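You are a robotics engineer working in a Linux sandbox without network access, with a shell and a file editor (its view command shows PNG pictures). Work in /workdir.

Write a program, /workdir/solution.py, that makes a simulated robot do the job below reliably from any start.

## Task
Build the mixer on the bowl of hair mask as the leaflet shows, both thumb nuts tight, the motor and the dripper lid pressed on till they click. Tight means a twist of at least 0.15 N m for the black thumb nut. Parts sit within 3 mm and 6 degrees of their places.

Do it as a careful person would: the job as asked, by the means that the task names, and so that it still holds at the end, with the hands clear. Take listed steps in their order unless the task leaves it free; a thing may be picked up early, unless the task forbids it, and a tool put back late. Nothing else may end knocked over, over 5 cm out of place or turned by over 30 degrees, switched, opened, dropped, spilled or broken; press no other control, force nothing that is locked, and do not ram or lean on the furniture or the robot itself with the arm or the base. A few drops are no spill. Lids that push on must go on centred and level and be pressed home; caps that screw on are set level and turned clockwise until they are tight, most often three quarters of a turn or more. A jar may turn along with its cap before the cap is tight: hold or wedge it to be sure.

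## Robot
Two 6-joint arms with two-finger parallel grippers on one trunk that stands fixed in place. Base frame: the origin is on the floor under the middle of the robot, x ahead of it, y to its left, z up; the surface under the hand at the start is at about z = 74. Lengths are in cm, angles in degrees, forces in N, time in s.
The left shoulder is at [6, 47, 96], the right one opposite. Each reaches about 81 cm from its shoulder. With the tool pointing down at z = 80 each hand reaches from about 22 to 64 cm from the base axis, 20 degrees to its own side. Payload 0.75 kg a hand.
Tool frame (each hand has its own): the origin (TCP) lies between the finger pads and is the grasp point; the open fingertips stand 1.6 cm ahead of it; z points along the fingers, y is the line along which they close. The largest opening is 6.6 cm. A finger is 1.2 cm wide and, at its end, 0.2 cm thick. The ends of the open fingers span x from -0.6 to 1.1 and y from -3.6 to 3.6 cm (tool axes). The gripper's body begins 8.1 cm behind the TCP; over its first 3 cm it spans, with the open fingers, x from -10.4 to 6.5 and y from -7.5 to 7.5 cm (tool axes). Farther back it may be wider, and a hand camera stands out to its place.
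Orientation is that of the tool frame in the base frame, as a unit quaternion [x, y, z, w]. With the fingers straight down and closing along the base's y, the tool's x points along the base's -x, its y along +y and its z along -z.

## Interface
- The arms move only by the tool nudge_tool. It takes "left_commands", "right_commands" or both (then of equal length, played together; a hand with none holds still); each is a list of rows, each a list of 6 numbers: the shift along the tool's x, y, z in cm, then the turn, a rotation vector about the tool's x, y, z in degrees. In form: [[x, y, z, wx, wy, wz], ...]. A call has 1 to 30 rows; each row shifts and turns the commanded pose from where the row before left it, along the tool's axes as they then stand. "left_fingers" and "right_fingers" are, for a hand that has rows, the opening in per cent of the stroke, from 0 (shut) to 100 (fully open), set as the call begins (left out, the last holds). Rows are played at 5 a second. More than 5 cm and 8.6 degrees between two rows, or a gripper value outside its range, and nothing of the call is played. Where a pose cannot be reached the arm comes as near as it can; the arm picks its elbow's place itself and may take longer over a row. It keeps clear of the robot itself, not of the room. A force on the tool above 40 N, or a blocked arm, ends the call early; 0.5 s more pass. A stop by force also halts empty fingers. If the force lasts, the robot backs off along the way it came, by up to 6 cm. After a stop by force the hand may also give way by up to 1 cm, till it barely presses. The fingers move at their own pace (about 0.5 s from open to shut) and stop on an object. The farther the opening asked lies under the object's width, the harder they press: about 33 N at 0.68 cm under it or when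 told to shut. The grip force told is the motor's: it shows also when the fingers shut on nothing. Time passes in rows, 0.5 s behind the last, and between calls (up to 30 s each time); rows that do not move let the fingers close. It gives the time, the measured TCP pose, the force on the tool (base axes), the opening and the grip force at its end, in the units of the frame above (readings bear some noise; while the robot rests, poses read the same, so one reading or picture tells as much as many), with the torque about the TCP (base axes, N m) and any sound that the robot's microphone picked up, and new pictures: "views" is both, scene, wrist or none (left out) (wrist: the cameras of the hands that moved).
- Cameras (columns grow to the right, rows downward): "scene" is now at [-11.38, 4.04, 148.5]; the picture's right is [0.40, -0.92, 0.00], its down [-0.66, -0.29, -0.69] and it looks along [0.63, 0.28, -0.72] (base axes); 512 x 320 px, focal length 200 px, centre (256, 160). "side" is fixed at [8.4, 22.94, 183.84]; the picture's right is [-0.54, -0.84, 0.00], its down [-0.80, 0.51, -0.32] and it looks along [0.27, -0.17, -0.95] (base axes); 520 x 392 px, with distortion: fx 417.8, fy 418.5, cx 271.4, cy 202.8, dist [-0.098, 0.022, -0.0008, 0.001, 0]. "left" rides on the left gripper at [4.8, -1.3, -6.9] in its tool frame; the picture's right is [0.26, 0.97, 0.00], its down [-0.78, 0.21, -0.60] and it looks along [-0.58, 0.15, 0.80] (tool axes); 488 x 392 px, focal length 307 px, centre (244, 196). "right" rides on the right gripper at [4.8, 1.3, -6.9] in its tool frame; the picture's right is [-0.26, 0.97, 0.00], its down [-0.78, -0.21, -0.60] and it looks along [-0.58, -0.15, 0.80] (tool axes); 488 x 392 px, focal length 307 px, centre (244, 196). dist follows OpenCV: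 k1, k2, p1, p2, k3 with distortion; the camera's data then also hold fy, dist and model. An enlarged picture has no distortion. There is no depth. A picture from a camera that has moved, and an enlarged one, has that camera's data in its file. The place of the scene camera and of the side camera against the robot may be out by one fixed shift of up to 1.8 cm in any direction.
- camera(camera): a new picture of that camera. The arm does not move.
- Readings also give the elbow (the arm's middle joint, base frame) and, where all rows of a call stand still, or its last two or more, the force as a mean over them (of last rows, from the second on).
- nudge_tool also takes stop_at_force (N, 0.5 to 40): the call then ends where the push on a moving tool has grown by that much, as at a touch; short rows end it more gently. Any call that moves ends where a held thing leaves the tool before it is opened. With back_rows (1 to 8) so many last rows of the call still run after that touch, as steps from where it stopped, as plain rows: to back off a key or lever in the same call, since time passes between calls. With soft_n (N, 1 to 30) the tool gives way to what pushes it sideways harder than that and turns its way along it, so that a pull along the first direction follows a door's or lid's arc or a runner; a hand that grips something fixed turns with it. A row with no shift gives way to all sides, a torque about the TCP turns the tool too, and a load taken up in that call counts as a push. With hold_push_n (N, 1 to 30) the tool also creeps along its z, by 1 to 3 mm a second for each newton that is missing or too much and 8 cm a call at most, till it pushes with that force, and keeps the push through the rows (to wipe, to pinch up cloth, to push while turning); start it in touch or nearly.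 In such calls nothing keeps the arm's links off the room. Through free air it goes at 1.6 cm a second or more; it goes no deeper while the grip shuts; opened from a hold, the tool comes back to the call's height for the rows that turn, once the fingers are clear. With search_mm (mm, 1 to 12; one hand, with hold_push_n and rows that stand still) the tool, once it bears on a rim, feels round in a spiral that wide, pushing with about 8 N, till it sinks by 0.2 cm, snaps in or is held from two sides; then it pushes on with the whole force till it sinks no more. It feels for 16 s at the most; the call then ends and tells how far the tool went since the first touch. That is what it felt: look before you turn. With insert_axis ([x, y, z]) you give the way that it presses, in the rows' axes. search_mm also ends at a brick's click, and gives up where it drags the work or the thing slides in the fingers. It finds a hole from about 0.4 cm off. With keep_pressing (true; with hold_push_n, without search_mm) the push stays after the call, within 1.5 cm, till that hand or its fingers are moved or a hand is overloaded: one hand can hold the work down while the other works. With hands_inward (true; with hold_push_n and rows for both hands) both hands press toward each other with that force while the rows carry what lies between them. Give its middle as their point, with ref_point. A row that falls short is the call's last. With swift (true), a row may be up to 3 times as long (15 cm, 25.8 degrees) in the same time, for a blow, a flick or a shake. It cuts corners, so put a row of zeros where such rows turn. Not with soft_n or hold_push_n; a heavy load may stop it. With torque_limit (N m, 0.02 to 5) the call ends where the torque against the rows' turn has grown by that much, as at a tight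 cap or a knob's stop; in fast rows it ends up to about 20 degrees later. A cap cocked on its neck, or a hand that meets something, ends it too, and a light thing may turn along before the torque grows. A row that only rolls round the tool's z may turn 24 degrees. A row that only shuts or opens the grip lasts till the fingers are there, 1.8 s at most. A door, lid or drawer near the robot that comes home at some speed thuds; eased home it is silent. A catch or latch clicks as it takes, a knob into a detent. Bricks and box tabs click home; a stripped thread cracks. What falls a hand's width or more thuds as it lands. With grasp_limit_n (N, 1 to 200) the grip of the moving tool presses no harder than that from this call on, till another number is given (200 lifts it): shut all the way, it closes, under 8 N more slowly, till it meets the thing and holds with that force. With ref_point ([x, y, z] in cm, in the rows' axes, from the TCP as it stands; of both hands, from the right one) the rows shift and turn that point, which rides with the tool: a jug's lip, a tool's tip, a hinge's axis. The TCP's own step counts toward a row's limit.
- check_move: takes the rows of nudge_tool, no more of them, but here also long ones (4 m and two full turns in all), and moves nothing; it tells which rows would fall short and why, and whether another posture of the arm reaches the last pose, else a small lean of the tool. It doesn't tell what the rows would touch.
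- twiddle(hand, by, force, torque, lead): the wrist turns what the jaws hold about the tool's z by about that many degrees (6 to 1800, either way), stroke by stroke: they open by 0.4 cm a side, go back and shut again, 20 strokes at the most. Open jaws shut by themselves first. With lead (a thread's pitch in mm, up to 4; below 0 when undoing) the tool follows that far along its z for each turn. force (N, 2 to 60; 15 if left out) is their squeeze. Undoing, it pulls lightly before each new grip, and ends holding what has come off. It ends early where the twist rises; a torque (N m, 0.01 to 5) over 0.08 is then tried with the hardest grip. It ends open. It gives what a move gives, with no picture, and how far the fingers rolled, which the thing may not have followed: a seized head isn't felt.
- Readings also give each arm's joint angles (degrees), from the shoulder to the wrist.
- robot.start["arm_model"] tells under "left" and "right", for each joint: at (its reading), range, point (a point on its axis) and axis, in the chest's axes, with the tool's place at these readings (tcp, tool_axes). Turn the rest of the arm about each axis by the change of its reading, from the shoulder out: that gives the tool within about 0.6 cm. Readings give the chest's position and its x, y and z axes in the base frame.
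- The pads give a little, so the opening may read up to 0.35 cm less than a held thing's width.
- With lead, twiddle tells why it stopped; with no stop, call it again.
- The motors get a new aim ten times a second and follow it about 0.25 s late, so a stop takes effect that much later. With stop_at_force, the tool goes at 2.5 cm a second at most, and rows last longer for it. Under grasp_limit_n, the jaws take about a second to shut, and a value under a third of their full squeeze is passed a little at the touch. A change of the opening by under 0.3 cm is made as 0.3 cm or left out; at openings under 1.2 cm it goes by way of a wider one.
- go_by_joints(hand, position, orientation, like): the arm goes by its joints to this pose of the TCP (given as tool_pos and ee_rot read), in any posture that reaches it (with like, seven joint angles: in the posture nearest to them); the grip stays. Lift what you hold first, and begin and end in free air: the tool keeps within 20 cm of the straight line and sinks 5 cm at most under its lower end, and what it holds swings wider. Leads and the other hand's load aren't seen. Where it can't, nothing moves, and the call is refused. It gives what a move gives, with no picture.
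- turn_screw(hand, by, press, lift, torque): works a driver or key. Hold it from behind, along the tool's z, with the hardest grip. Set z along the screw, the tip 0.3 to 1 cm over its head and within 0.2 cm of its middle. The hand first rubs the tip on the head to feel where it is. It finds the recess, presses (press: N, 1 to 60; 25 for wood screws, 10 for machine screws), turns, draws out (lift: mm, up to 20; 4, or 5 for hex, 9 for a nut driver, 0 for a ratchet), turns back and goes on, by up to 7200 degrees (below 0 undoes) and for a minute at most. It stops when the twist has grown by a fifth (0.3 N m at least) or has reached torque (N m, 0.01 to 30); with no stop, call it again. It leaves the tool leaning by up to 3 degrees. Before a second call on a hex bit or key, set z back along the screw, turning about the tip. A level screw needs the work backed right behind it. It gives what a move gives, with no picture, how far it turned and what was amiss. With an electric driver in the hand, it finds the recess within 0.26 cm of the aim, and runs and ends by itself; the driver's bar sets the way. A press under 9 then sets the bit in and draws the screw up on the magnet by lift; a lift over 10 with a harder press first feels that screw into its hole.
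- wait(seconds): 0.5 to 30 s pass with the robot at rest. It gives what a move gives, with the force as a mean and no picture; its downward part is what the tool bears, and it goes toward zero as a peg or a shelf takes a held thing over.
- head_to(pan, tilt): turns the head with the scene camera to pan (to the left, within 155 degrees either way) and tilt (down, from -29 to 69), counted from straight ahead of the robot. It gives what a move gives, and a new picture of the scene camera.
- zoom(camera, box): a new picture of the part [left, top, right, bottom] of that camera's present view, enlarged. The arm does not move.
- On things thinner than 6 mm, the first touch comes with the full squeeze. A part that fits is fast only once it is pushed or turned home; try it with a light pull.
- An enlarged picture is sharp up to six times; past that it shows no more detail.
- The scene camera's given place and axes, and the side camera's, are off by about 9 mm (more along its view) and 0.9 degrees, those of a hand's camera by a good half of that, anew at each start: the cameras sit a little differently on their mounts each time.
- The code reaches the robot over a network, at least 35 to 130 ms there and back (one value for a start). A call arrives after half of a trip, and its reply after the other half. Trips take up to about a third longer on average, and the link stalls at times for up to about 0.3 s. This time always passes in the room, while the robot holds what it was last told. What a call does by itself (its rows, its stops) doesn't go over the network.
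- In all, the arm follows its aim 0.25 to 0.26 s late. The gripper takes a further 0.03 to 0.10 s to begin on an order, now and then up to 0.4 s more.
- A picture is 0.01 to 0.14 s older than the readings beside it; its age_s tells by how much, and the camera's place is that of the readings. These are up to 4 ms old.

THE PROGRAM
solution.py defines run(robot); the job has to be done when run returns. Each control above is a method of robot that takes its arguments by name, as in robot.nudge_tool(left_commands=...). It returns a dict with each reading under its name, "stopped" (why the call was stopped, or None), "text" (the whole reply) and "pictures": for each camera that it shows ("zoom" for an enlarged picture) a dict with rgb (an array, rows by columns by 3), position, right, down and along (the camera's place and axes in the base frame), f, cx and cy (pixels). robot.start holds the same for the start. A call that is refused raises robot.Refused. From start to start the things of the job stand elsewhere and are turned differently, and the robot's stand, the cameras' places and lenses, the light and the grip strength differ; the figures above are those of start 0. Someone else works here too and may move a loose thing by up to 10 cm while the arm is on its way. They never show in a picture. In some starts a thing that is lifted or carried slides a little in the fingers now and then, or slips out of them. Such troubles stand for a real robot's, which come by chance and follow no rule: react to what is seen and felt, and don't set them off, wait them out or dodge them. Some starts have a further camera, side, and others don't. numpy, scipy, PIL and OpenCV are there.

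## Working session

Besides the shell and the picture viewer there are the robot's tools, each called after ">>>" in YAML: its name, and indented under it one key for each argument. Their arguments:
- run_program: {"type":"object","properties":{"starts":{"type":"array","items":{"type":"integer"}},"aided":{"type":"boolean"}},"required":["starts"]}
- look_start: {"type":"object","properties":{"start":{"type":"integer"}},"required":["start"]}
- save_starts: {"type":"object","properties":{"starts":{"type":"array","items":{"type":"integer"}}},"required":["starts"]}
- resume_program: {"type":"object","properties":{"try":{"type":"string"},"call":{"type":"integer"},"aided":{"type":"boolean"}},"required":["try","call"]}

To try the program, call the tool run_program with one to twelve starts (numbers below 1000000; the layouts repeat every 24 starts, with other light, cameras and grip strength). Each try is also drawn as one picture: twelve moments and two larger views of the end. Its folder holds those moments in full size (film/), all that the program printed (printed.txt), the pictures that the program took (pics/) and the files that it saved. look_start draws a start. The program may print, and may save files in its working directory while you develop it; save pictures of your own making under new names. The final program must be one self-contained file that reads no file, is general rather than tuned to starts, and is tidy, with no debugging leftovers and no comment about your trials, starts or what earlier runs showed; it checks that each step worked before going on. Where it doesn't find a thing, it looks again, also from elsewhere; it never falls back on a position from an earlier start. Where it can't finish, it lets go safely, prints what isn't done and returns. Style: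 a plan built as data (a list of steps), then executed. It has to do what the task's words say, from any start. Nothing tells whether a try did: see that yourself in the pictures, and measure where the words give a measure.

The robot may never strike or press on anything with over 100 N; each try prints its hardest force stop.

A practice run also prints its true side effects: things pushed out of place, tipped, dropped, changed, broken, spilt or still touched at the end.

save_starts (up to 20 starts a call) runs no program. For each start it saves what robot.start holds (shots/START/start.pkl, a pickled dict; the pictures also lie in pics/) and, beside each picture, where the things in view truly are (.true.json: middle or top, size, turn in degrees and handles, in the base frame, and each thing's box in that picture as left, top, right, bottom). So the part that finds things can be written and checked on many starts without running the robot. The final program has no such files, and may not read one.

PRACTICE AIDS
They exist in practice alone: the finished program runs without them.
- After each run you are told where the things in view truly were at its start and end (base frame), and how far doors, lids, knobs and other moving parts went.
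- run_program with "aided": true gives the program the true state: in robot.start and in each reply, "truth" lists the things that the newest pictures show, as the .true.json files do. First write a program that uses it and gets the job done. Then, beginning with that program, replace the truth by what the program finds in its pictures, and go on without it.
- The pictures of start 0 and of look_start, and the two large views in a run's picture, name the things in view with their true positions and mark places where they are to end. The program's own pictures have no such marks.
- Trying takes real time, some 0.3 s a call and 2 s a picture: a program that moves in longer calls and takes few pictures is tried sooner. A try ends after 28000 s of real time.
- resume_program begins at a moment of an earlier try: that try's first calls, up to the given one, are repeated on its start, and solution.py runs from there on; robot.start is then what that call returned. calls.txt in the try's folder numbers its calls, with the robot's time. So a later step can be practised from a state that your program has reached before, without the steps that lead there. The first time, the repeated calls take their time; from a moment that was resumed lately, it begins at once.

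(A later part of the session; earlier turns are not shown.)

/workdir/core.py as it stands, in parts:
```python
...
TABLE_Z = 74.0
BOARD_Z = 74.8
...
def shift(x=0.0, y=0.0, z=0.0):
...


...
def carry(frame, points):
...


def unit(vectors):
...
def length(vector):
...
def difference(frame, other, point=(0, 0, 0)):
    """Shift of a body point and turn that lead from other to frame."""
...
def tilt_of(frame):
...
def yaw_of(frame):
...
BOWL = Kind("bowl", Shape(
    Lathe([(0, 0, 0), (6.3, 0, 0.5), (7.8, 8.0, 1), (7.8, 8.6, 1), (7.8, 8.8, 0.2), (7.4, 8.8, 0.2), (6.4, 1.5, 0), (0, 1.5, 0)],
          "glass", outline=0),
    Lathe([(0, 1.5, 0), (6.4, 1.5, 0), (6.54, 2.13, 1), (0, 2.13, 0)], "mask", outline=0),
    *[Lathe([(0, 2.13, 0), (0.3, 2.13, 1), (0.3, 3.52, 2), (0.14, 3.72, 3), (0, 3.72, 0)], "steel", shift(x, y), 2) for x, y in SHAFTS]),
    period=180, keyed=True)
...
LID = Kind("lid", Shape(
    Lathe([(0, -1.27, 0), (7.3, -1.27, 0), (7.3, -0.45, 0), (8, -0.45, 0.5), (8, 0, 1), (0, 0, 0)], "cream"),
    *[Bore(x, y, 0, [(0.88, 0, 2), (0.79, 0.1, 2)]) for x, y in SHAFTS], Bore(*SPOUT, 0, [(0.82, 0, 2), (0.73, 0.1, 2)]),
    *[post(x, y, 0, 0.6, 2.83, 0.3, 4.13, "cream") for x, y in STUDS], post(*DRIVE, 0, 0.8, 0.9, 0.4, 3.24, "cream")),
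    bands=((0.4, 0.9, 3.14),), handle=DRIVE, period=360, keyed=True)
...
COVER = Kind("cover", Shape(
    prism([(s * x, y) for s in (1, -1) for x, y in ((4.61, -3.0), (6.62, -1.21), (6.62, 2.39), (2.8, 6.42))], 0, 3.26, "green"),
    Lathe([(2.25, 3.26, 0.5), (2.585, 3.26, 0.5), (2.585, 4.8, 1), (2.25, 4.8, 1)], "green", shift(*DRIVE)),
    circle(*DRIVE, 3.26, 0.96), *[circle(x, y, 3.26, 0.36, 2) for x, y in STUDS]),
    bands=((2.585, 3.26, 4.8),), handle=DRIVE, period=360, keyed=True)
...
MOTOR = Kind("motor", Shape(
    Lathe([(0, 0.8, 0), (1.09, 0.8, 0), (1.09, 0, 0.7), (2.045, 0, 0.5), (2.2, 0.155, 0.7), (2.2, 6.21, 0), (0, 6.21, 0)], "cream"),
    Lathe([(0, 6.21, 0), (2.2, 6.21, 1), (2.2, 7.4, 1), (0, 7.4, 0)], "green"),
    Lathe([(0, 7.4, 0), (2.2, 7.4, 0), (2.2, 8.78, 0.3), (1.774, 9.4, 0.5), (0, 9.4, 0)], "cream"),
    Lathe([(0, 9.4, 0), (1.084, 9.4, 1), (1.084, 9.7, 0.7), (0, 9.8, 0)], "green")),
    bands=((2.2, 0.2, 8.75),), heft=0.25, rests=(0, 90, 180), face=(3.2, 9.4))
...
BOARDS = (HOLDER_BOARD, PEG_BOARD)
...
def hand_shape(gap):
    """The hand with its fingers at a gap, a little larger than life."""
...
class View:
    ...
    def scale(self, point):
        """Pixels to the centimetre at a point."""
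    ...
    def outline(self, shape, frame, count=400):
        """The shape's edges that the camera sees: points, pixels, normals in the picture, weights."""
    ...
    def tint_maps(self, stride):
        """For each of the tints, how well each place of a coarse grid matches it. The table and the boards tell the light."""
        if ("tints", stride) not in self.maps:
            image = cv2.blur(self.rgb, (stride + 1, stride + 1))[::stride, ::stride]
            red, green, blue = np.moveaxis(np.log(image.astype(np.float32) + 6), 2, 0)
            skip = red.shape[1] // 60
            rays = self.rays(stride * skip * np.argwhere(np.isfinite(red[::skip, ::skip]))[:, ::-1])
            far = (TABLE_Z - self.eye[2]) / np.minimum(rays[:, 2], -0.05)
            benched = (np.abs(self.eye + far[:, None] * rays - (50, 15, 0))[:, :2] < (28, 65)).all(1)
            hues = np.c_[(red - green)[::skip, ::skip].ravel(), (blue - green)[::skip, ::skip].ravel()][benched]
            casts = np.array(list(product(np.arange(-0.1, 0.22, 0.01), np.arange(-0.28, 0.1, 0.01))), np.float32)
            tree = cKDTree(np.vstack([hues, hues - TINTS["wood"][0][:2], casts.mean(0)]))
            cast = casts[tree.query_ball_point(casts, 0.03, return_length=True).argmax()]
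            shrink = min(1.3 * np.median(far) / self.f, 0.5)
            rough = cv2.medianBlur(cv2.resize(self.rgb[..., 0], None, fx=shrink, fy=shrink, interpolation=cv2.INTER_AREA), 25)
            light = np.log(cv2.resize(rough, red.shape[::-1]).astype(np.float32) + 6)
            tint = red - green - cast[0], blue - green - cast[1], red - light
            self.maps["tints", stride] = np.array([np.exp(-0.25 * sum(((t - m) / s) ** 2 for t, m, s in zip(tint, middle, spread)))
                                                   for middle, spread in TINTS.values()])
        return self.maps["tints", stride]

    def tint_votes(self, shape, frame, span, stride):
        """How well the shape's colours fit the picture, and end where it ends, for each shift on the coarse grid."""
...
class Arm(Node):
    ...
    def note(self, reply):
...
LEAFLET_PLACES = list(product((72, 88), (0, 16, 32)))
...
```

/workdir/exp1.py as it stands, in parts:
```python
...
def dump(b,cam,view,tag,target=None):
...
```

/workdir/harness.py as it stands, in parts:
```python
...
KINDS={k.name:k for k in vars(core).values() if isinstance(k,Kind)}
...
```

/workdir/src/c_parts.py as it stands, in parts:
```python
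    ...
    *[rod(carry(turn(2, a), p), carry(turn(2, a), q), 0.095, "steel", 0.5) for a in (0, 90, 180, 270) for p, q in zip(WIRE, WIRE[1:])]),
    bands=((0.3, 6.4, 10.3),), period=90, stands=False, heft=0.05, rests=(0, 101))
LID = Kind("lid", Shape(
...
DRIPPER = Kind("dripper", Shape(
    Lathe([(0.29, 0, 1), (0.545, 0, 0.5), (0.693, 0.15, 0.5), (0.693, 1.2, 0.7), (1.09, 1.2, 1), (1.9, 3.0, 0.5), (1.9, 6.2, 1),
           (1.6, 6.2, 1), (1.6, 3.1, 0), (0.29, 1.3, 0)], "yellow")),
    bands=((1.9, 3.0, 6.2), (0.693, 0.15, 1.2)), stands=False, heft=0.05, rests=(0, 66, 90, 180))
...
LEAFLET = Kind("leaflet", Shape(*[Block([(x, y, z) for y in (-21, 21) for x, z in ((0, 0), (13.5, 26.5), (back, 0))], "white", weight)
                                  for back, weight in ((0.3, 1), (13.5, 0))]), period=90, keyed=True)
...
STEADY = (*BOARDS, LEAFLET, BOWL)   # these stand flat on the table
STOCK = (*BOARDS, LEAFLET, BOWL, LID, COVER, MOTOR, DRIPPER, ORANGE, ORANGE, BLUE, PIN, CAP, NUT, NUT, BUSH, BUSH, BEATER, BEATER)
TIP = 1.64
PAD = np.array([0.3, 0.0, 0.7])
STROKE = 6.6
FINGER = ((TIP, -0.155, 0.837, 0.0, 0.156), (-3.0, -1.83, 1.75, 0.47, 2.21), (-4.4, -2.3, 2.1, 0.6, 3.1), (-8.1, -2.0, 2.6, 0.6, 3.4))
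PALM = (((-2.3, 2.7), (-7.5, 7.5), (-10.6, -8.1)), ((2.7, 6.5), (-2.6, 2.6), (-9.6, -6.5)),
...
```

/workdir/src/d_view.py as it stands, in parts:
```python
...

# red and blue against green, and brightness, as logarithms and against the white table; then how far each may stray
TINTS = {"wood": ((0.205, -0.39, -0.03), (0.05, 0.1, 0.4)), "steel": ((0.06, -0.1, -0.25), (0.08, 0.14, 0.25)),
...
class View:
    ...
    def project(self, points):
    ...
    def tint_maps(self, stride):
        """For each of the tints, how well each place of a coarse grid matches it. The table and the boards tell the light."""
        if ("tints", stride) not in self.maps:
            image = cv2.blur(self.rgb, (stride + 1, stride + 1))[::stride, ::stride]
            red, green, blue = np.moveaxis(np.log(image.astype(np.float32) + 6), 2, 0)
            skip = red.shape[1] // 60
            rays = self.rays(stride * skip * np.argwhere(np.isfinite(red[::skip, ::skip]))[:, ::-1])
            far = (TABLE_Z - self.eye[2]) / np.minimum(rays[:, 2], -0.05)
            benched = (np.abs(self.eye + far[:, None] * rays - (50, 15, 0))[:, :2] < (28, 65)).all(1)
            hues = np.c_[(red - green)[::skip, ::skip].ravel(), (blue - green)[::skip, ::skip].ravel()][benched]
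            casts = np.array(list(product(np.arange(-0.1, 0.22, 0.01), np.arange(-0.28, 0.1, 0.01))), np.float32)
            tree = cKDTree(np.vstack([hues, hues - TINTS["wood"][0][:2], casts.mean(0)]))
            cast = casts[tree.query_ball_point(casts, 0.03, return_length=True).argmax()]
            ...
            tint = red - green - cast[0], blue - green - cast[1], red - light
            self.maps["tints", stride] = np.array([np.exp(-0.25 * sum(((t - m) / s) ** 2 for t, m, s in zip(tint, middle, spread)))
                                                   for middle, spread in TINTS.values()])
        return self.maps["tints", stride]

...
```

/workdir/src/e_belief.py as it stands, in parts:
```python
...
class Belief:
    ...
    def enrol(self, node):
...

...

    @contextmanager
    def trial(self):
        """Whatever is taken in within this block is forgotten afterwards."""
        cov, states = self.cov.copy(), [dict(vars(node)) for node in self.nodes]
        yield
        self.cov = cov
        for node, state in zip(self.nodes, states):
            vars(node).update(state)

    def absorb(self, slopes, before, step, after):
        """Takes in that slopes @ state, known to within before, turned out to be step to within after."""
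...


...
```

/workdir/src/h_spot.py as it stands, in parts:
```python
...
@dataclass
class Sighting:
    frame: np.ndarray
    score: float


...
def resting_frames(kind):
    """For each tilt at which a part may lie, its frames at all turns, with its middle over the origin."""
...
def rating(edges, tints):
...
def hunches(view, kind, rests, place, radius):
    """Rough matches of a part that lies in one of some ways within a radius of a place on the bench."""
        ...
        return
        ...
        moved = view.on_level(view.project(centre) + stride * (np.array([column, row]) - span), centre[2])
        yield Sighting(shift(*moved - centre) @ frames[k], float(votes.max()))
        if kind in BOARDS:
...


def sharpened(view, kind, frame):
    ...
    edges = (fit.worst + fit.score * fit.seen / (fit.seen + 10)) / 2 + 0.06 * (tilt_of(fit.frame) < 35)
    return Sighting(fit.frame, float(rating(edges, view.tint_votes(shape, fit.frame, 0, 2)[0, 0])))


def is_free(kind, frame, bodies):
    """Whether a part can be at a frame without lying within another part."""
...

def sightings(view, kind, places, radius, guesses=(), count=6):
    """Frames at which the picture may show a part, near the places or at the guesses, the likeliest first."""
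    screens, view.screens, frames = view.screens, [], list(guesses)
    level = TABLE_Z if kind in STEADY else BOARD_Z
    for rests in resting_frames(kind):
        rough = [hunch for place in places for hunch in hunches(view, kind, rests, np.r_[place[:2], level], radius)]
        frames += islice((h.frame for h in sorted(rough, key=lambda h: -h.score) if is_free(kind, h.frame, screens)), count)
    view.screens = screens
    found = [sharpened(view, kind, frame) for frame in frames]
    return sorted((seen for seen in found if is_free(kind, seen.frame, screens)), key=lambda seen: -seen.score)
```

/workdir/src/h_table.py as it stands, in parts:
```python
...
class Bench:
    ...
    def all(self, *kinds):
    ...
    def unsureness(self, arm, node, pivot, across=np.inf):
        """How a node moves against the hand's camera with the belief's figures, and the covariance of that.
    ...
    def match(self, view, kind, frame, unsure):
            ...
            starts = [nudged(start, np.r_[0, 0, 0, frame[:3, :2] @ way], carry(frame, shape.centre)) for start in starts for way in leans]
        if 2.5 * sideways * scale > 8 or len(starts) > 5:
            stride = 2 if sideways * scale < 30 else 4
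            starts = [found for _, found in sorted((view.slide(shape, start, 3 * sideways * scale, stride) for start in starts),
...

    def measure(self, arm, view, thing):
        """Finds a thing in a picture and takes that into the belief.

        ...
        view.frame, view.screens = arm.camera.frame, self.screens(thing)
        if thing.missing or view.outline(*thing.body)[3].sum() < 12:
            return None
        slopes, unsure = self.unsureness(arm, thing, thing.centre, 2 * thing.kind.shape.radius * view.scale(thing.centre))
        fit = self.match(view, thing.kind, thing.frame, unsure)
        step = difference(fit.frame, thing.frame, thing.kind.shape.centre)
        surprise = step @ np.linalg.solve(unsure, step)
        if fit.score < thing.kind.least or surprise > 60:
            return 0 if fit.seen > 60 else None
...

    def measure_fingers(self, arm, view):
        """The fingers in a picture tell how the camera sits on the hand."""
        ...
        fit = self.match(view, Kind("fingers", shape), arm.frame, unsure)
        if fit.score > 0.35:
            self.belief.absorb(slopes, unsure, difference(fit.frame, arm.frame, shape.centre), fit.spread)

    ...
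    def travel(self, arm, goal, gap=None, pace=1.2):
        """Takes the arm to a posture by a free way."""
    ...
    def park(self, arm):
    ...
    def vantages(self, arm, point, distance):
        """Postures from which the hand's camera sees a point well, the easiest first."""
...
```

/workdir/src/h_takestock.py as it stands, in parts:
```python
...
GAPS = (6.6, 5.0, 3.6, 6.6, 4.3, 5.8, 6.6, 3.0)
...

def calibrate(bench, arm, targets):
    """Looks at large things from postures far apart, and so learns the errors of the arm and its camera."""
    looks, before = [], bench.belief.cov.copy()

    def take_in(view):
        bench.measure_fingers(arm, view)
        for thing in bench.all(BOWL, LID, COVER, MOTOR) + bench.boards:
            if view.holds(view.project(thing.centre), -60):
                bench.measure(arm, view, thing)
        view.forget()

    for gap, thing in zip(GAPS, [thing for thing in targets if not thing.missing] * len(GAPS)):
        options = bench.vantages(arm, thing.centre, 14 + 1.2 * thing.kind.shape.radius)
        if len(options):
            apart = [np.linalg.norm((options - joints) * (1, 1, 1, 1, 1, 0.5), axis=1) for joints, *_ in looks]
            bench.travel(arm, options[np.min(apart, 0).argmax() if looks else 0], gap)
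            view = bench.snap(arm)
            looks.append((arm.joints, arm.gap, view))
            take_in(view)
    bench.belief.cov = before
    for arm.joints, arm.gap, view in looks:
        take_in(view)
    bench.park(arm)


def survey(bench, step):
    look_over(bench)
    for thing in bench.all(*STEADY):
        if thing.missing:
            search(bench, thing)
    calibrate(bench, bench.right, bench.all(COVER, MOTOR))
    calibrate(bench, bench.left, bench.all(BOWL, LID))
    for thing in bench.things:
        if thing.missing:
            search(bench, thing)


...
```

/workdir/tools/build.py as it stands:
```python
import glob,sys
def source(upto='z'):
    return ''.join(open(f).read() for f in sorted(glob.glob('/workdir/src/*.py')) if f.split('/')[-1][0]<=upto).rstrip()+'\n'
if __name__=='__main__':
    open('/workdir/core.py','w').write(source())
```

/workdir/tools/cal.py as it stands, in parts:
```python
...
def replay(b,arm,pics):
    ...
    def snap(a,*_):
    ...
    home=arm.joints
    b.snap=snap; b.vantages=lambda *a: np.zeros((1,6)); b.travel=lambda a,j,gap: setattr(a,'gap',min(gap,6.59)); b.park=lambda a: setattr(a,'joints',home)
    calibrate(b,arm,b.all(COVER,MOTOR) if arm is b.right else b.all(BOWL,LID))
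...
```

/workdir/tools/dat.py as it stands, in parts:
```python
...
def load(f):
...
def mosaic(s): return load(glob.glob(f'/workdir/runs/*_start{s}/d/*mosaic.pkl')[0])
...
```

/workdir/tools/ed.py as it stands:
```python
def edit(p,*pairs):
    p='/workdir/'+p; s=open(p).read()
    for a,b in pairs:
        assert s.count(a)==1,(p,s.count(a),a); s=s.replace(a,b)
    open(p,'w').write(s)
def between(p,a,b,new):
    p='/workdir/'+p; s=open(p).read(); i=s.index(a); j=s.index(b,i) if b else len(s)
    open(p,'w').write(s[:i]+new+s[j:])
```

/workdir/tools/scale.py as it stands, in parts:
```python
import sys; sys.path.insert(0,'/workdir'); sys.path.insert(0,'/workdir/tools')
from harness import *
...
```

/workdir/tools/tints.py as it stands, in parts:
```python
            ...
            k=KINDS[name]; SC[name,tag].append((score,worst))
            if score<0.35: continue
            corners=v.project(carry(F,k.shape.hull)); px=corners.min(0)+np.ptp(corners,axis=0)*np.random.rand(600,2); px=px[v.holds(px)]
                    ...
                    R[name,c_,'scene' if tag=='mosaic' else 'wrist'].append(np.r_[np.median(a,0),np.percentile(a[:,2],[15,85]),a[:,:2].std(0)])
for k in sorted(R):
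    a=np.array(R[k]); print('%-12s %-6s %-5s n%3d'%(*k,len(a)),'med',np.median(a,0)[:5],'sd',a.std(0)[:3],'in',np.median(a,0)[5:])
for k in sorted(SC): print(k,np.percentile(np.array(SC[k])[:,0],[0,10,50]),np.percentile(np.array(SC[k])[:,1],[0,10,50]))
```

```bash
cd /workdir; cat > /tmp/e.py <<'E'
import sys; sys.path.insert(0,'/workdir/tools')
from ed import *
between('src/e_belief.py','    @contextmanager\n','    def absorb','''    @contextmanager
    def trial(self):
        """Whatever is taken in within this block is forgotten afterwards. The robot must rest meanwhile."""
        cov, states = self.cov.copy(), [dict(vars(node)) for node in self.nodes]
        yield
        self.cov = cov
        for node, state in zip(self.nodes, states):
            vars(node).update(state)

''')
edit('src/h_table.py',('''        if 2.5 * sideways * scale > 8 or len(starts) > 5:
''','''        ray = carry(frame, shape.centre) - view.eye
        deep, swell = np.sqrt(unit(ray) @ unsure[:3, :3] @ unit(ray)), 6 * length(ray) / (shape.radius * scale)
        count = int(min(2.5 * deep / swell, 3))
        starts = [shift(*unit(ray) * k * max(swell, 0.8 * deep)) @ start for start in starts for k in range(-count, count + 1)]
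        if 2.5 * sideways * scale > 8 or len(starts) > 5:
'''),('''        if thing.missing or view.outline(*thing.body)[3].sum() < 12:
            return None
        slopes, unsure = self.unsureness(arm, thing, thing.centre, 2 * thing.kind.shape.radius * view.scale(thing.centre))
''','''        scale = view.scale(thing.centre)
        slopes, unsure = self.unsureness(arm, thing, thing.centre, 2 * thing.kind.shape.radius * scale)
        if thing.missing or view.outline(*thing.body)[3].sum() < 12 + min(0.6 * scale * np.sqrt(np.trace(unsure[:3, :3])), 30):
            return None
'''),('if fit.score > 0.35:','if fit.score > 0.52:'))
between('src/h_takestock.py','def calibrate','def survey','''def calibrate(bench, arm, targets):
    """Looks at large things from postures far apart, and so learns the errors of the arm and its camera."""
    looks, before = [], bench.belief.cov.copy()
    for gap, thing in zip(GAPS, [thing for thing in targets if not thing.missing] * len(GAPS)):
        options = bench.vantages(arm, thing.centre, 15 + 1.2 * thing.kind.shape.radius, True)
        if len(options):
            apart = [np.linalg.norm((options - joints) * (1, 1, 1, 1, 1, 0.5), axis=1) for joints, *_ in looks]
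            bench.travel(arm, options[np.min(apart, 0).argmax() if looks else 0], gap)
            view = bench.snap(arm)
            looks.append((arm.joints, arm.gap, view))

    def take_in(first):
        """Goes through the looks from one of them on. Gives how well they agree with each other."""
        agreement = 0.0
        for arm.joints, arm.gap, view in looks[first:] + looks[:first]:
            bench.measure_fingers(arm, view)
            view.frame, view.screens = arm.camera.frame, [arm.body]
            shown = {thing: view.outline(*thing.body)[3].sum() for thing in bench.all(BOWL, LID, COVER, MOTOR, *BOARDS)}
            for thing in sorted(shown, key=shown.get, reverse=True):
                agreement += max((bench.measure(arm, view, thing) or 0) - 0.3, 0) * min(shown[thing], 150)
        return agreement

    def tried(first):
        with bench.belief.trial():
            return take_in(first)

    first = max(range(len(looks)), key=tried, default=0)
    take_in(first)
    bench.belief.cov = before
    take_in(first)
    arm.note(arm.reply)
    bench.park(arm)


''')
E
python3 /tmp/e.py; sed -i 's/b.vantages=lambda \*a:/arm.note=lambda r:0; b.vantages=lambda *a:/' tools/cal.py; python3 tools/build.py; cd tools; (python3 cal.py 24 25 26 27 28 29 & python3 cal.py 30 31 32 33 34 35; wait) | sort
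```

```text
24 27s R 0.61/0.35 L 0.54/0.41 off [ 0.35 -0.34  0.02] sd [0.05 0.04 0.04]
25 28s R 0.58/0.32 L 0.49/0.29 off [-0.06  0.57 -0.28] sd [0.03 0.08 0.29]
26 29s R 0.57/0.39 L 0.53/0.41 off [-0.53  0.35  0.03] sd [0.25 0.04 0.04]
27 25s R 0.65/0.48 L 0.45/0.28 off [0.   0.32 0.06] sd [0.07 0.13 0.1 ]
28 26s R 0.67/0.42 L 0.54/0.40 off [0.27 0.12 0.02] sd [0.06 0.03 0.04]
29 28s R 0.62/0.32 L 0.52/0.34 off [-0.12  0.02  0.02] sd [0.1  0.02 0.06]
30 28s R 0.60/0.32 L 0.60/0.31 off [ 0.39 -0.07 -0.  ] sd [0.04 0.01 0.04]
31 28s R 0.65/0.34 L 0.41/0.09 off [0.93 0.72 0.06] sd [0.39 0.13 0.09]
32 27s R 0.68/0.32 L 0.62/0.52 off [-0.11 -0.01  0.03] sd [0.14 0.03 0.04]
33 28s R 0.68/0.48 L 0.56/0.33 off [0.29 0.35 0.03] sd [0.06 0.05 0.05]
34 28s R 0.52/0.03 L 0.53/0.46 off [ 0.52 -0.34  0.02] sd [0.09 0.03 0.03]
35 26s R 0.53/0.30 L 0.51/0.36 off [ 0.22 -0.56  0.06] sd [0.18 0.05 0.07]
```

```bash
cd /workdir; grep -n "fingers" v/cal31.txt | awk '{printf "%s/%s ",$5,$NF}' | cut -d' ' -f81-200 | fold -w 64 | head -12; tail -36 v/cal31.txt | cut -c5-170
```

```text
score/3 score/2 score/2 score/1 score/2 score/1 score/1 score/3 
score/3 score/0 score/2 score/1 score/4 score/6 score/2 score/2 
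score/3 score/1 score/1 score/2 score/2 score/5 score/1 score/1 
score/3 score/2 score/1 score/1 score/1 score/1 score/0 score/1 
score/3 score/1 score/1 score/1 score/1 score/0 score/1 score/0 
score/3 score/1 score/2 score/1 score/2 score/2 score/0 score/1 
score/3 score/3 score/1 score/0 score/1 score/0 score/1 score/0 
score/3 score/3 score/1 score/1 score/1 score/1 score/0 score/2 
score/3 score/3 score/1 score/0 score/1 score/0 score/1 score/0 
score/0 score/4 score/1 score/2 score/4 score/1 score/2 score/0 
   m l motor score 0.56 seen 31 step [ 0.19 -0.9  -0.32 -0.18  0.16  0.03] chi 1 true [1.32 0.82 0.07] tilt 97.2/98
   m fingers score 0.80 seen 123 step [ 0.   -0.   -0.   -0.01 -0.08  0.06] chi 0
   m FAIL l lid score 0.03 seen 490 step [ 0.    0.37  0.04  0.05 -0.12  0.2 ] chi 1 true [ 1.89 -0.18  0.17] tilt 2.7/0
   m l board with pegs score 0.88 seen 70 step [-0.02 -0.   -0.05  0.04 -0.04  0.06] chi 1
   m fingers score 0.86 seen 116 step [-0.01 -0.01  0.01  0.14 -0.   -0.01] chi 0
   m l bowl score 0.50 seen 544 step [ 0.04 -0.03  0.04 -0.31  0.03  0.34] chi 0 true [0.72 0.76 0.06] tilt 0.1/0
   m l lid score 0.77 seen 96 step [-1.56  0.24  0.54  1.21  0.98  1.88] chi 57 true [2.13 0.42 0.09] tilt 1.7/0
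   m l board with pegs score 0.70 seen 49 step [ 0.17  0.17 -0.27  0.14  0.61 -2.33] chi 37
   m l cover score 0.34 seen 23 step [ 0.17  0.36 -0.29 -0.1  -0.06 -0.1 ] chi 13 true [ 1.26  0.61 -0.06] tilt 0.2/0
   m fingers score 0.82 seen 146 step [ 0.03 -0.01 -0.04  0.23 -0.11  0.29] chi 4
   m FAIL l lid score 0.23 seen 431 step [-2.26  0.44 -0.37 -0.01  0.28  0.7 ] chi 44 true [ 2.17  1.17 -0.03] tilt 1.8/0
   m l board with pegs score 0.93 seen 29 step [-0.12  0.31 -0.14 -0.06 -0.77  0.53] chi 7
   m fingers score 0.70 seen 116 step [-0.01  0.    0.02  0.    0.13 -0.08] chi 1
   m l bowl score 0.43 seen 547 step [-0.3   0.59 -0.29  0.79  0.5   1.63] chi 29 true [0.66 0.67 0.08] tilt 0.1/0
   m l lid score 0.34 seen 90 step [-0.95 -1.15  0.66 -0.7  -0.15  1.  ] chi 43 true [1.49 0.99 0.07] tilt 1.7/0
   m l board with pegs score 0.87 seen 35 step [ 0.06  0.24 -0.19  0.16 -0.05  0.1 ] chi 2
   m l board with holders score 0.48 seen 21 step [ 0.05 -0.04  0.06 -0.06 -0.14 -0.04] chi 2
   m fingers score 0.83 seen 128 step [ 0.02 -0.01 -0.02  0.06  0.19 -0.05] chi 2
   m FAIL l lid score 0.05 seen 478 step [-0.33  0.12  0.5  -0.05  0.01 -0.01] chi 6 true [1.45 0.97 0.07] tilt 1.7/0
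   m l board with pegs score 0.87 seen 53 step [ 0.25  0.04 -0.17  0.01 -0.57 -0.3 ] chi 8
   m fingers score 0.79 seen 143 step [ 0.02  0.01 -0.02 -0.15  0.21 -0.04] chi 4
   m l bowl score 0.34 seen 449 step [-0.08 -0.08 -0.11 -0.22  0.78  0.07] chi 35 true [0.41 0.65 0.11] tilt 0.3/0
   m l lid score 0.60 seen 97 step [-0.16  0.04 -0.16  0.59  0.98  1.92] chi 49 true [1.2  0.8  0.15] tilt 1.0/0
   m l board with holders score 0.38 seen 45 step [-0.09  0.02  0.01 -0.08 -0.46 -0.74] chi 21
   m l board with pegs score 0.69 seen 35 step [ 0.09 -0.01  0.05  0.09  0.05 -0.14] chi 2
   m fingers score 0.80 seen 116 step [ 0.01  0.01  0.01  0.   -0.04 -0.07] chi 1
   m FAIL l lid score 0.28 seen 456 step [-0.23  0.04  0.45  0.58  0.29  0.17] chi 66 true [1.13 0.78 0.13] tilt 1.0/0
   m FAIL l bowl score 0.55 seen 156 step [-0.1   0.66  0.45  0.52 -0.55  0.19] chi 68 true [0.38 0.66 0.12] tilt 0.3/0
   m l board with pegs score 0.74 seen 124 step [ 0.54 -0.02  0.2   0.04 -0.27  0.03] chi 39
   m fingers score 0.75 seen 140 step [ 0.   -0.01 -0.02 -0.13 -0.05  0.  ] chi 2
   m l bowl score 0.36 seen 556 step [-0.21 -0.33 -0.25  0.07  0.07 -0.34] chi 45 true [0.29 0.64 0.15] tilt 0.4/0
   m FAIL l cover score 0.12 seen 257 step [-0.06 -2.23 -1.03  0.16 -0.01  0.  ] chi 14 true [ 0.97  0.59 -0.06] tilt 0.1/0
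   m FAIL l board with holders score 0.48 seen 107 step [ 0.    0.15 -0.27  0.66 -1.68 -0.63] chi 112
   m fingers score 0.80 seen 123 step [-0.01  0.    0.01 -0.03 -0.04 -0.02] chi 0
   m FAIL l lid score 0.58 seen 487 step [-0.58 -0.08  0.06  1.04 -0.68  0.37] chi 101 true [1.05 0.82 0.15] tilt 0.9/0
   m l board with pegs score 0.88 seen 80 step [ 0.16 -0.08  0.14  0.38 -0.33  0.06] chi 28
```

```bash
cd /workdir; cat > /tmp/e.py <<'E'
import sys; sys.path.insert(0,'/workdir/tools')
from ed import *
edit('src/h_takestock.py',('def take_in(first):','def take_in(first, least):'),
('''                agreement += max((bench.measure(arm, view, thing) or 0) - 0.3, 0) * min(shown[thing], 150)
''','''                if shown[thing] > least:
                    agreement += max((bench.measure(arm, view, thing) or 0) - 0.3, 0) * shown[thing]
'''),('return take_in(first)','return take_in(first, 130)'),('''    take_in(first)
    bench.belief.cov = before
    take_in(first)
''','''    take_in(first, 130)
    bench.belief.cov = before
    take_in(first, 60)
'''))
edit('src/h_table.py',('if fit.score < thing.kind.least or surprise > 60:','if fit.score - 0.003 * max(surprise - 12, 0) < thing.kind.least or surprise > 60:'))
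E
python3 /tmp/e.py; python3 tools/build.py; cd tools; (python3 cal.py 24 25 26 27 28 29 & python3 cal.py 30 31 32 33 34 35; wait) | sort
```

```text
24 24s R 0.61/0.35 L 0.54/0.41 off [ 0.37 -0.36  0.01] sd [0.09 0.03 0.03]
25 23s R 0.58/0.31 L 0.47/0.12 off [-0.16  0.57 -0.18] sd [0.02 0.12 0.44]
26 22s R 0.57/0.39 L 0.53/0.41 off [-0.6   0.51  0.03] sd [0.28 0.12 0.04]
27 21s R 0.65/0.48 L 0.45/0.28 off [0.05 0.38 0.06] sd [0.06 0.13 0.09]
28 21s R 0.67/0.42 L 0.54/0.40 off [0.15 0.05 0.01] sd [0.03 0.03 0.03]
29 25s R 0.62/0.32 L 0.52/0.34 off [-0.15 -0.01  0.02] sd [0.08 0.03 0.06]
30 23s R 0.60/0.32 L 0.60/0.31 off [ 0.43  0.06 -0.  ] sd [0.1  0.03 0.04]
31 19s R 0.68/0.39 L 0.64/0.54 off [0.44 0.29 0.03] sd [0.18 0.06 0.06]
32 23s R 0.68/0.32 L 0.62/0.52 off [-0.02 -0.02  0.02] sd [0.17 0.04 0.03]
33 21s R 0.68/0.48 L 0.56/0.33 off [ 0.34 -0.11  0.05] sd [0.18 0.12 0.05]
34 24s R 0.52/0.03 L 0.53/0.46 off [ 0.46 -0.31  0.01] sd [0.08 0.03 0.03]
35 21s R 0.54/0.30 L 0.51/0.36 off [ 0.15 -0.21  0.05] sd [0.08 0.03 0.06]
```

```bash
cd /workdir/tools; cat > /tmp/t.py <<'E'
import sys; sys.path.insert(0,'/workdir/tools')
from dat import *
from collections import defaultdict
for s in range(24,36):
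    R=defaultdict(list)
    for f,items in pickle.load(open(f'/workdir/v/lab{s}.pkl','rb')).items():
        if 'zoom' in f: continue
        v,d=load(f); tag=f.split('_')[-1][:-4]
        v.screens=[(hand_shape(round(g,1)),F) for g,F in d['arms']]
        for name,F,score,worst,seen,t in items:
            k=KINDS[name]
            if score<0.25 or k not in (NUT,BUSH,BEATER,ORANGE,BLUE,PIN): continue
            R[name[-4:],tag[0]].append(v.tint_votes(k.shape,F,0,2)[0,0])
    print(s,' | '.join('%s%s %s'%(*k,' '.join('%.0f'%(100*x) for x in sorted(R[k]))) for k in sorted(R) if k[0] in('ater',' nut','bush')))
E
python3 /tmp/t.py
```

```text
24  nutm 16 41 |  nutw 24 37 42 43 | aterm 26 50 | aterw 42 46 51 55 | bushm 50 64 | bushw 47 55 68
25  nutm 15 39 |  nutw 9 22 33 50 | aterm 23 51 | aterw 43 47 53 56 | bushm 50 51 | bushw 52 57 65 73
26  nutm 60 74 |  nutw 44 53 56 62 | aterm 44 63 | aterw 32 39 48 56 | bushm 48 49 | bushw 63 65 68 75
27  nutm 29 42 |  nutw 28 30 60 72 | aterm 24 40 | aterw 35 38 57 | bushm 50 53 | bushw 57 58 62 71
28  nutm 15 46 |  nutw 22 37 41 63 | aterm 29 42 | aterw 30 46 | bushm 50 55 | bushw 61 67 69 75
29  nutm 31 38 |  nutw 20 46 51 59 | aterm 27 57 | aterw 44 57 | bushm 44 53 | bushw 48 53 56 60
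30  nutm 20 38 |  nutw 24 42 45 78 | aterm 33 43 | aterw 33 37 38 | bushm 46 62 | bushw 58 60 64 72
31  nutm 26 50 |  nutw 30 33 38 40 | aterm 39 51 | aterw 27 44 52 57 | bushm 45 50 | bushw 49 56 57 77
32  nutm 64 69 |  nutw 71 72 | aterm 59 60 | aterw 27 45 57 58 | bushm 49 52 | bushw 61 63 70 77
33  nutm 37 59 |  nutw 47 69 70 71 | aterm 29 46 | aterw 13 29 38 39 | bushm 49 55 | bushw 47 66 68 77
34  nutm 40 68 | aterm 35 50 | bushm 39 55 | bushw 38 48
35  nutm 70 71 |  nutw 62 64 65 74 | aterm 32 59 | aterw 28 36 37 43 | bushm 48 50 | bushw 59 59 68 77
```

```bash
cd /workdir/tools; sed -i 's/R\[name,c_,.scene. if tag==.mosaic. else .wrist.\].append(np.r_\[.*/R[c_ if name!="drip pin" or c_=="red" else "x","scene" if tag=="mosaic" else "wrist"].append(a[np.random.randint(len(a),size=40)])/' tints.py; python3 - <<'E'
s=open('/workdir/tools/tints.py').read()
s=s[:s.index('for k in sorted(R)')]+'''for k in sorted(R):
    a=np.vstack(R[k]); print('%-6s %-5s'%k,*[np.percentile(a[:,i],[5,20,50,80,95]) for i in range(3)])
'''
s=s.replace("if score<0.35: continue","if score<0.3: continue")
open('/workdir/tools/tints.py','w').write(s)
s=open('/workdir/core.py').read()
s=s.replace("            tint = red - green - cast[0]","            self.cast,self.light=cast,light\n            tint = red - green - cast[0]")
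open('/workdir/core.py','w').write(s)
E
python3 tints.py
```

```text
black  scene [-0.04 -0.02  0.02  0.18  0.29] [-0.46 -0.23 -0.    0.06  0.1 ] [-2.2  -1.49 -1.24 -0.77 -0.39]
black  wrist [-0.05 -0.03 -0.    0.06  0.23] [-0.4  -0.06  0.02  0.07  0.1 ] [-1.86 -1.3  -0.94 -0.71 -0.52]
blue   scene [-0.59 -0.47 -0.35 -0.2   0.15] [-0.04  0.41  0.52  0.6   0.69] [-2.29 -1.68 -1.29 -0.82 -0.31]
blue   wrist [-0.55 -0.45 -0.34 -0.07  0.16] [-0.17  0.29  0.5   0.58  0.65] [-1.98 -1.47 -1.13 -0.75 -0.36]
cream  scene [-0.03  0.01  0.03  0.06  0.11] [-0.2  -0.13 -0.08 -0.07 -0.05] [-0.3  -0.03  0.11  0.24  0.36]
cream  wrist [0.   0.02 0.03 0.05 0.11] [-0.26 -0.17 -0.11 -0.07 -0.05] [-0.15  0.02  0.22  0.35  0.48]
green  scene [-0.43 -0.33 -0.27 -0.17 -0.06] [-0.4  -0.28 -0.19 -0.13 -0.1 ] [-1.2  -0.85 -0.53 -0.25 -0.04]
green  wrist [-0.37 -0.35 -0.3  -0.21 -0.06] [-0.35 -0.25 -0.2  -0.14 -0.09] [-0.92 -0.76 -0.55 -0.35 -0.17]
grey   scene [-0.05 -0.04 -0.01  0.08  0.15] [-0.21 -0.07  0.07  0.1   0.11] [-1.25 -1.02 -0.57 -0.44 -0.33]
grey   wrist [-0.05 -0.04 -0.02  0.01  0.14] [-0.18  0.01  0.05  0.08  0.1 ] [-1.09 -0.69 -0.48 -0.41 -0.32]
orange scene [0.24 0.47 0.53 0.63 0.87] [-1.21 -0.77 -0.48 -0.36 -0.25] [-0.75 -0.32  0.04  0.2   0.26]
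orange wrist [0.22 0.51 0.57 0.62 0.78] [-1.16 -0.81 -0.58 -0.44 -0.26] [-0.7  -0.23  0.07  0.2   0.28]
red    scene [0.32 0.8  1.17 1.25 1.31] [-0.59 -0.41 -0.23 -0.05 -0.  ] [-0.8  -0.6  -0.28 -0.11 -0.06]
red    wrist [0.55 0.69 0.9  1.14 1.27] [-0.53 -0.4  -0.12  0.02  0.05] [-0.62 -0.42 -0.14  0.05  0.11]
steel  scene [-0.01  0.03  0.1   0.19  0.24] [-0.43 -0.32 -0.14 -0.05  0.02] [-0.55 -0.41 -0.29 -0.17  0.02]
steel  wrist [-0.02  0.02  0.08  0.17  0.22] [-0.41 -0.28 -0.13 -0.05  0.02] [-0.54 -0.38 -0.25 -0.12  0.1 ]
white  scene [-0.03 -0.03 -0.01  0.04  0.11] [-0.15 -0.04  0.03  0.04  0.05] [-0.39 -0.1   0.17  0.29  0.4 ]
white  wrist [-0.03 -0.02 -0.01 -0.    0.05] [-0.07  0.    0.02  0.04  0.05] [-0.25  0.06  0.23  0.33  0.38]
x      scene [0.21 0.25 0.29 0.32 0.34] [-0.67 -0.61 -0.56 -0.49 -0.33] [-0.55 -0.51 -0.46 -0.38 -0.24]
x      wrist [0.18 0.21 0.26 0.3  0.33] [-0.69 -0.59 -0.49 -0.34 -0.28] [-0.57 -0.44 -0.34 -0.21 -0.09]
yellow scene [0.15 0.2  0.25 0.32 0.39] [-2.09 -1.84 -1.43 -0.98 -0.64] [-0.97 -0.67 -0.32  0.01  0.14]
yellow wrist [0.14 0.18 0.26 0.34 0.41] [-1.97 -1.75 -1.42 -0.89 -0.54] [-0.96 -0.78 -0.24  0.07  0.26]
```

```bash
cd /workdir; cat > /tmp/e.py <<'E'
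import sys; sys.path.insert(0,'/workdir/tools')
from ed import *
between('src/d_view.py','# red and blue against','SCATTER','''# the ranges of red against green, blue against green and brightness, as logarithms and against the white table
TINTS = {"wood": ((0.17, 0.27), (-0.55, -0.32), (-0.45, 0.2)), "steel": ((0.01, 0.17), (-0.3, -0.02), (-0.55, -0.18)),
         "blue": ((-0.7, -0.2), (0.3, 0.8), (-2.5, -0.6)), "mask": ((0.03, 0.09), (-0.45, -0.3), (-0.1, 0.25)),
         "grey": ((-0.05, 0.02), (0.02, 0.11), (-0.75, -0.38)), "green": ((-0.4, -0.17), (-0.3, -0.1), (-1.0, -0.1)),
         "red": ((0.7, 1.4), (-0.45, 0.05), (-0.7, 0.15)), "white": ((-0.03, 0.0), (0.0, 0.05), (0.05, 0.4)),
         "yellow": ((0.15, 0.4), (-2.2, -0.8), (-1.0, 0.2)), "cream": ((0.01, 0.06), (-0.16, -0.07), (-0.1, 0.4)),
         "orange": ((0.45, 0.9), (-1.3, -0.3), (-0.8, 0.3)), "black": ((-0.05, 0.08), (-0.12, 0.1), (-4.0, -0.8))}
TINT_SLACK = (0.04, 0.06, 0.14)
''')
edit('src/d_view.py',('hues - TINTS["wood"][0][:2]','hues - (0.205, -0.39)'),
('''np.array([np.exp(-0.25 * sum(((t - m) / s) ** 2 for t, m, s in zip(tint, middle, spread)))
                                                   for middle, spread in TINTS.values()])''',
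'''np.array([
                np.exp(-0.5 * sum(((t - np.clip(t, *span)) / slack) ** 2 for t, span, slack in zip(tint, spans, TINT_SLACK)))
                for spans in TINTS.values()])'''))
edit('src/c_parts.py',('rests=(0, 101)','rests=(0, 90, 101)'))
edit('src/h_spot.py',('''class Sighting:
''','''class Sighting:
    kind: Kind
'''),('yield Sighting(shift','yield Sighting(kind, shift'),('return Sighting(fit.frame, float(rating(edges, view.tint_votes(shape, fit.frame, 0, 2)[0, 0])))',
 '''tints = view.tint_votes(shape, fit.frame, 0, 2)[0, 0]
    seen = Sighting(kind, fit.frame, float(rating(edges, tints))); seen.x = (fit.score, fit.worst, fit.seen, tints)
    return seen'''))
between('src/h_spot.py','def sightings','    view.screens = screens','''def sightings(view, kind, places, radius, guesses=(), count=6):
    """Frames at which the picture may show a part, near the places or at the guesses, the likeliest first."""
    screens, view.screens, frames = view.screens, [], list(guesses)
    level = TABLE_Z if kind in STEADY else BOARD_Z
    for rests in resting_frames(kind):
        chosen = []
        rough = [hunch for place in places for hunch in hunches(view, kind, rests, np.r_[place[:2], level], radius)]
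        for hunch in sorted(rough, key=lambda hunch: -hunch.score):
            apart = [difference(hunch.frame, other, kind.shape.centre) * (1, 1, 1, 0, 0, 0.02 * kind.shape.radius * kind.keyed)
                     for other in chosen[:count]]
            if len(chosen) < count and all(length(way) > 0.3 * kind.shape.radius for way in apart) and is_free(kind, hunch.frame, screens):
                chosen.append(hunch.frame)
        frames += chosen
''')
E
python3 /tmp/e.py; python3 tools/build.py; cat > tools/feat.py <<'E'
"""Candidates with features, labelled, on the mosaics."""
from dat import *
places=[(x,y) for x in range(31,73,16) for y in range(-38,80,16)]
for s in map(int,sys.argv[1:]):
    v,d=mosaic(s); L=[x for f,x in pickle.load(open(f'/workdir/v/lab{s}.pkl','rb')).items() if 'mosaic' in f][0]
    arms=[(hand_shape(round(g,1)),F) for g,F in d['arms']]; out=[]; t0=time.time()
    big=[(KINDS[n].shape,F) for n,F,m in d['things'] if KINDS[n] in (LEAFLET,BOWL,LID,COVER,MOTOR,DRIPPER)]
    for k in dict.fromkeys(STOCK):
        v.screens=arms+(big if STOCK.index(k)>7 else [])
        for c in sightings(v,k,LEAFLET_PLACES if k is LEAFLET else places,9.6,count=8):
            cen=carry(c.frame,k.shape.centre); px=v.project(cen)
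            near=min([(length(v.project(carry(F,KINDS[n].shape.centre))-px)/v.scale(cen),n,t['tilt']) for n,F,*_,t in L])
            out.append((k.name,c.score,c.x,cen,tilt_of(c.frame),yaw_of(c.frame),near))
    pickle.dump(out,open(f'/workdir/v/feat{s}.pkl','wb')); print(s,'%.0fs'%(time.time()-t0),flush=True)
E
cd tools; (python3 feat.py 24 25 26 27 28 29 & python3 feat.py 30 31 32 33 34 35; wait) | tr '\n' ' '
cat > show.py <<'E'
import pickle,sys,numpy as np
from collections import defaultdict
names=sys.argv[1:]
for name in names:
    print('==',name)
    for s in range(24,36):
        C=[c for c in pickle.load(open(f'/workdir/v/feat{s}.pkl','rb')) if c[0]==name]; C.sort(key=lambda c:-c[1]); seen=[]; o=[]
        for n,sc,x,cen,tilt,yaw,near in C:
            if any(np.linalg.norm(cen[:2]-p[:2])<3 and (not n.startswith('board') or abs((yaw-y+180)%360-180)<20) for p,y in seen): continue
            seen.append((cen,yaw)); ok=near[0]<(1.0 if n not in('beater','drip pin') else 2)
            tag='y%d/%d'%(cen[1],yaw) if n.startswith('board') else 'T' if ok and near[1]==n else near[1][-4:] if ok else 'F'
            o.append('%s %.2f(%.0f %.0f %.0f)'%(tag,sc,100*x[0],100*x[1],100*x[3]))
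        print(s,' '.join(o[:4]))
E
python3 show.py 'board with holders' 'board with pegs' beater 'thumb nut' bush
```

```text
24 40s 30 40s 25 38s 31 39s 32 38s 26 39s 33 38s 27 39s 34 40s 28 39s 35 40s 29 40s == board with holders
24 y-11/-92 0.64(67 60 59) y50/88 0.38(34 23 75) y51/-91 0.36(35 18 77) y-11/87 0.33(32 16 54)
25 y-8/-95 0.60(60 57 58) y54/-80 0.40(39 22 71) y54/99 0.39(39 20 72) y57/-169 0.32(27 15 68)
26 y-14/-91 0.54(52 47 66) y-14/88 0.37(33 22 66) y46/97 0.36(35 17 75) y-13/-1 0.36(32 26 53)
27 y-21/-90 0.55(54 49 68) y36/-90 0.41(39 25 77) y36/89 0.39(39 20 79) y37/179 0.35(28 21 70)
28 y-14/-85 0.61(61 59 58) y42/90 0.45(46 28 67) y-14/94 0.43(42 29 59) y42/-89 0.43(44 25 66)
29 y-7/-90 0.66(68 62 67) y49/-89 0.45(44 30 65) y-7/89 0.41(38 26 67) y50/90 0.40(44 19 65)
30 y-5/-90 0.62(64 56 64) y54/-90 0.41(45 19 75) y54/89 0.40(44 18 75) y55/179 0.33(28 16 60)
31 y-11/-90 0.47(42 38 63) y46/-92 0.37(37 18 67) y46/87 0.37(37 17 67) y48/177 0.31(24 14 63)
32 y-7/-89 0.66(69 66 57) y58/91 0.36(36 15 73) y58/-89 0.33(31 13 71) y56/1 0.31(30 11 56)
33 y-11/-88 0.62(61 58 61) y46/-85 0.35(32 15 73) y46/94 0.34(33 15 76) y47/-176 0.23(11 7 62)
34 y-10/-89 0.63(63 59 61) y47/-90 0.38(38 18 64) y47/90 0.34(31 16 63) y50/-1 0.33(27 20 56)
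35 y-20/-92 0.56(56 47 67) y39/92 0.39(37 23 71) y-20/87 0.35(29 21 67) y-21/-2 0.34(30 26 48)
== board with pegs
24 y51/-91 0.62(67 53 77) y-13/-2 0.36(39 33 42) y49/0 0.34(32 15 65) y-8/176 0.33(37 27 40)
25 y54/-80 0.69(76 64 74) y-8/84 0.54(57 50 55) y54/99 0.54(63 37 71) y58/-170 0.48(50 33 77)
26 y46/-82 0.59(64 50 73) y-13/-91 0.49(53 34 66) y-13/-1 0.34(36 17 54) y-11/177 0.34(33 21 52)
27 y36/-90 0.69(73 65 79) y36/89 0.53(63 34 79) y-21/89 0.49(52 34 66) y38/0 0.44(42 30 70)
28 y42/-89 0.76(82 74 67) y-14/94 0.59(65 49 59) y-14/-85 0.57(64 44 59) y42/90 0.55(69 34 67)
29 y50/-89 0.78(84 79 65) y-7/89 0.58(62 49 67) y50/90 0.54(70 31 65) y-7/-90 0.54(59 41 67)
30 y54/-90 0.70(80 62 75) y54/89 0.53(70 29 75) y-5/-90 0.47(53 28 64) y51/178 0.41(46 21 59)
31 y46/-92 0.69(73 66 67) y46/87 0.49(60 28 67) y-11/-90 0.45(44 32 64) y48/177 0.44(42 31 64)
32 y58/-88 0.67(70 62 73) y-7/90 0.51(56 44 52) y-7/-89 0.48(55 39 52) y58/91 0.47(59 24 73)
33 y46/-85 0.61(63 55 76) y-11/91 0.57(58 50 61) y46/94 0.45(52 24 76) y47/-175 0.34(31 16 66)
34 y47/-89 0.70(74 67 66) y47/90 0.42(47 22 63) y46/179 0.35(37 18 54) y-12/87 0.33(31 18 56)
35 y39/-87 0.62(66 55 71) y-20/87 0.55(57 46 62) y-20/-92 0.53(58 39 66) y-21/177 0.41(41 35 50)
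== beater
24 T 0.54(52 48 63) T 0.43(49 37 46) F 0.28(25 20 63) F 0.22(13 3 59)
25 T 0.51(54 38 69) T 0.46(46 33 58) F 0.27(38 22 38) F 0.23(38 1 48)
26 T 0.50(51 38 73) T 0.46(40 38 65) F 0.23(15 6 54) F 0.21(11 2 60)
27 T 0.48(49 43 53) F 0.23(24 8 57) F 0.23(18 12 42) F 0.22(24 9 51)
28 T 0.51(54 39 67) T 0.35(41 35 46) T 0.27(18 15 51) F 0.25(24 16 52)
29 T 0.43(46 27 59) T 0.41(44 33 48) F 0.23(12 5 60) F 0.21(20 15 42)
30 F 0.23(37 23 27) T 0.20(10 5 52) F 0.20(22 13 38) F 0.20(10 5 49)
31 T 0.49(50 36 63) T 0.41(35 31 71) F 0.21(13 11 43) F 0.20(13 2 52)
32 T 0.44(42 32 81) T 0.42(39 30 74) T 0.40(42 33 75) F 0.21(16 11 38)
33 T 0.47(41 39 65) T 0.42(47 37 47) F 0.28(24 21 62) F 0.24(22 16 37)
34 T 0.50(48 41 75) T 0.45(50 34 52) F 0.23(38 19 28) F 0.22(9 7 59)
35 T 0.53(53 44 68) T 0.46(49 32 59) F 0.22(12 10 47) F 0.21(15 7 46)
== thumb nut
24 T 0.67(76 69 55) bush 0.48(48 40 67) T 0.44(75 70 24) bush 0.36(64 56 21)
25 T 0.69(74 68 61) bush 0.35(60 51 22) bush 0.33(60 52 20) T 0.30(67 59 14)
26 T 0.68(73 68 76) T 0.65(70 61 92) bush 0.42(57 51 34) bush 0.40(58 50 31)
27 T 0.62(68 59 90) T 0.61(72 65 51) bush 0.40(60 53 29) bush 0.37(60 55 24)
28 T 0.60(68 60 54) T 0.51(57 45 64) bush 0.37(58 50 25) bush 0.24(17 14 45)
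29 T 0.73(79 74 60) T 0.70(79 73 56) bush 0.64(70 61 59) bush 0.34(39 25 44)
30 T 0.64(68 61 69) T 0.49(75 66 31) bush 0.36(60 55 23) bush 0.27(56 49 15)
31 T 0.57(60 51 61) T 0.54(60 51 53) bush 0.49(47 41 61) bush 0.39(56 48 30)
32 T 0.51(55 50 91) T 0.50(57 47 84) bush 0.40(55 49 33) bush 0.30(55 48 19)
33 T 0.54(71 65 39) T 0.52(57 53 77) bush 0.38(62 56 24) bush 0.37(61 52 24)
34 T 0.66(76 69 53) T 0.59(63 54 77) bush 0.50(57 52 47) bush 0.39(43 36 44)
35 T 0.52(60 50 92) T 0.50(53 49 91) bush 0.49(65 58 38) bush 0.41(63 56 28)
== bush
24  nut 0.63(68 60 58) T 0.58(65 56 54) T 0.48(54 45 75) T 0.46(45 36 76)
25 T 0.60(64 54 62) T 0.58(65 55 56)  nut 0.57(59 52 63)  nut 0.50(52 41 84)
26 T 0.55(59 54 54) T 0.54(58 51 55) F 0.25(13 11 60) F 0.21(13 1 57)
27 T 0.62(72 58 58) T 0.58(64 55 56)  nut 0.57(64 57 53) F 0.25(26 10 45)
28 T 0.56(59 50 63) T 0.48(56 44 68) T 0.26(32 21 42) F 0.21(24 5 55)
29 T 0.63(72 65 53) T 0.60(68 62 66)  nut 0.49(68 60 35)  nut 0.38(67 60 21)
30  nut 0.64(67 62 60) T 0.62(66 58 72)  nut 0.60(64 55 60) T 0.51(57 51 51)
31 T 0.56(59 49 64) T 0.53(62 55 48)  nut 0.46(54 47 44) F 0.25(35 7 53)
32 T 0.56(58 53 57) T 0.52(54 49 56) T 0.33(45 34 42) T 0.31(35 22 44)
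33 T 0.61(65 56 61) T 0.58(67 59 51) F 0.23(23 6 43) F 0.20(30 10 25)
34 T 0.61(65 56 60) T 0.56(67 59 47) F 0.23(26 7 58) F 0.22(23 18 43)
35 T 0.63(67 61 61) T 0.58(61 54 59) F 0.22(14 2 59) F 0.21(14 1 56)
```

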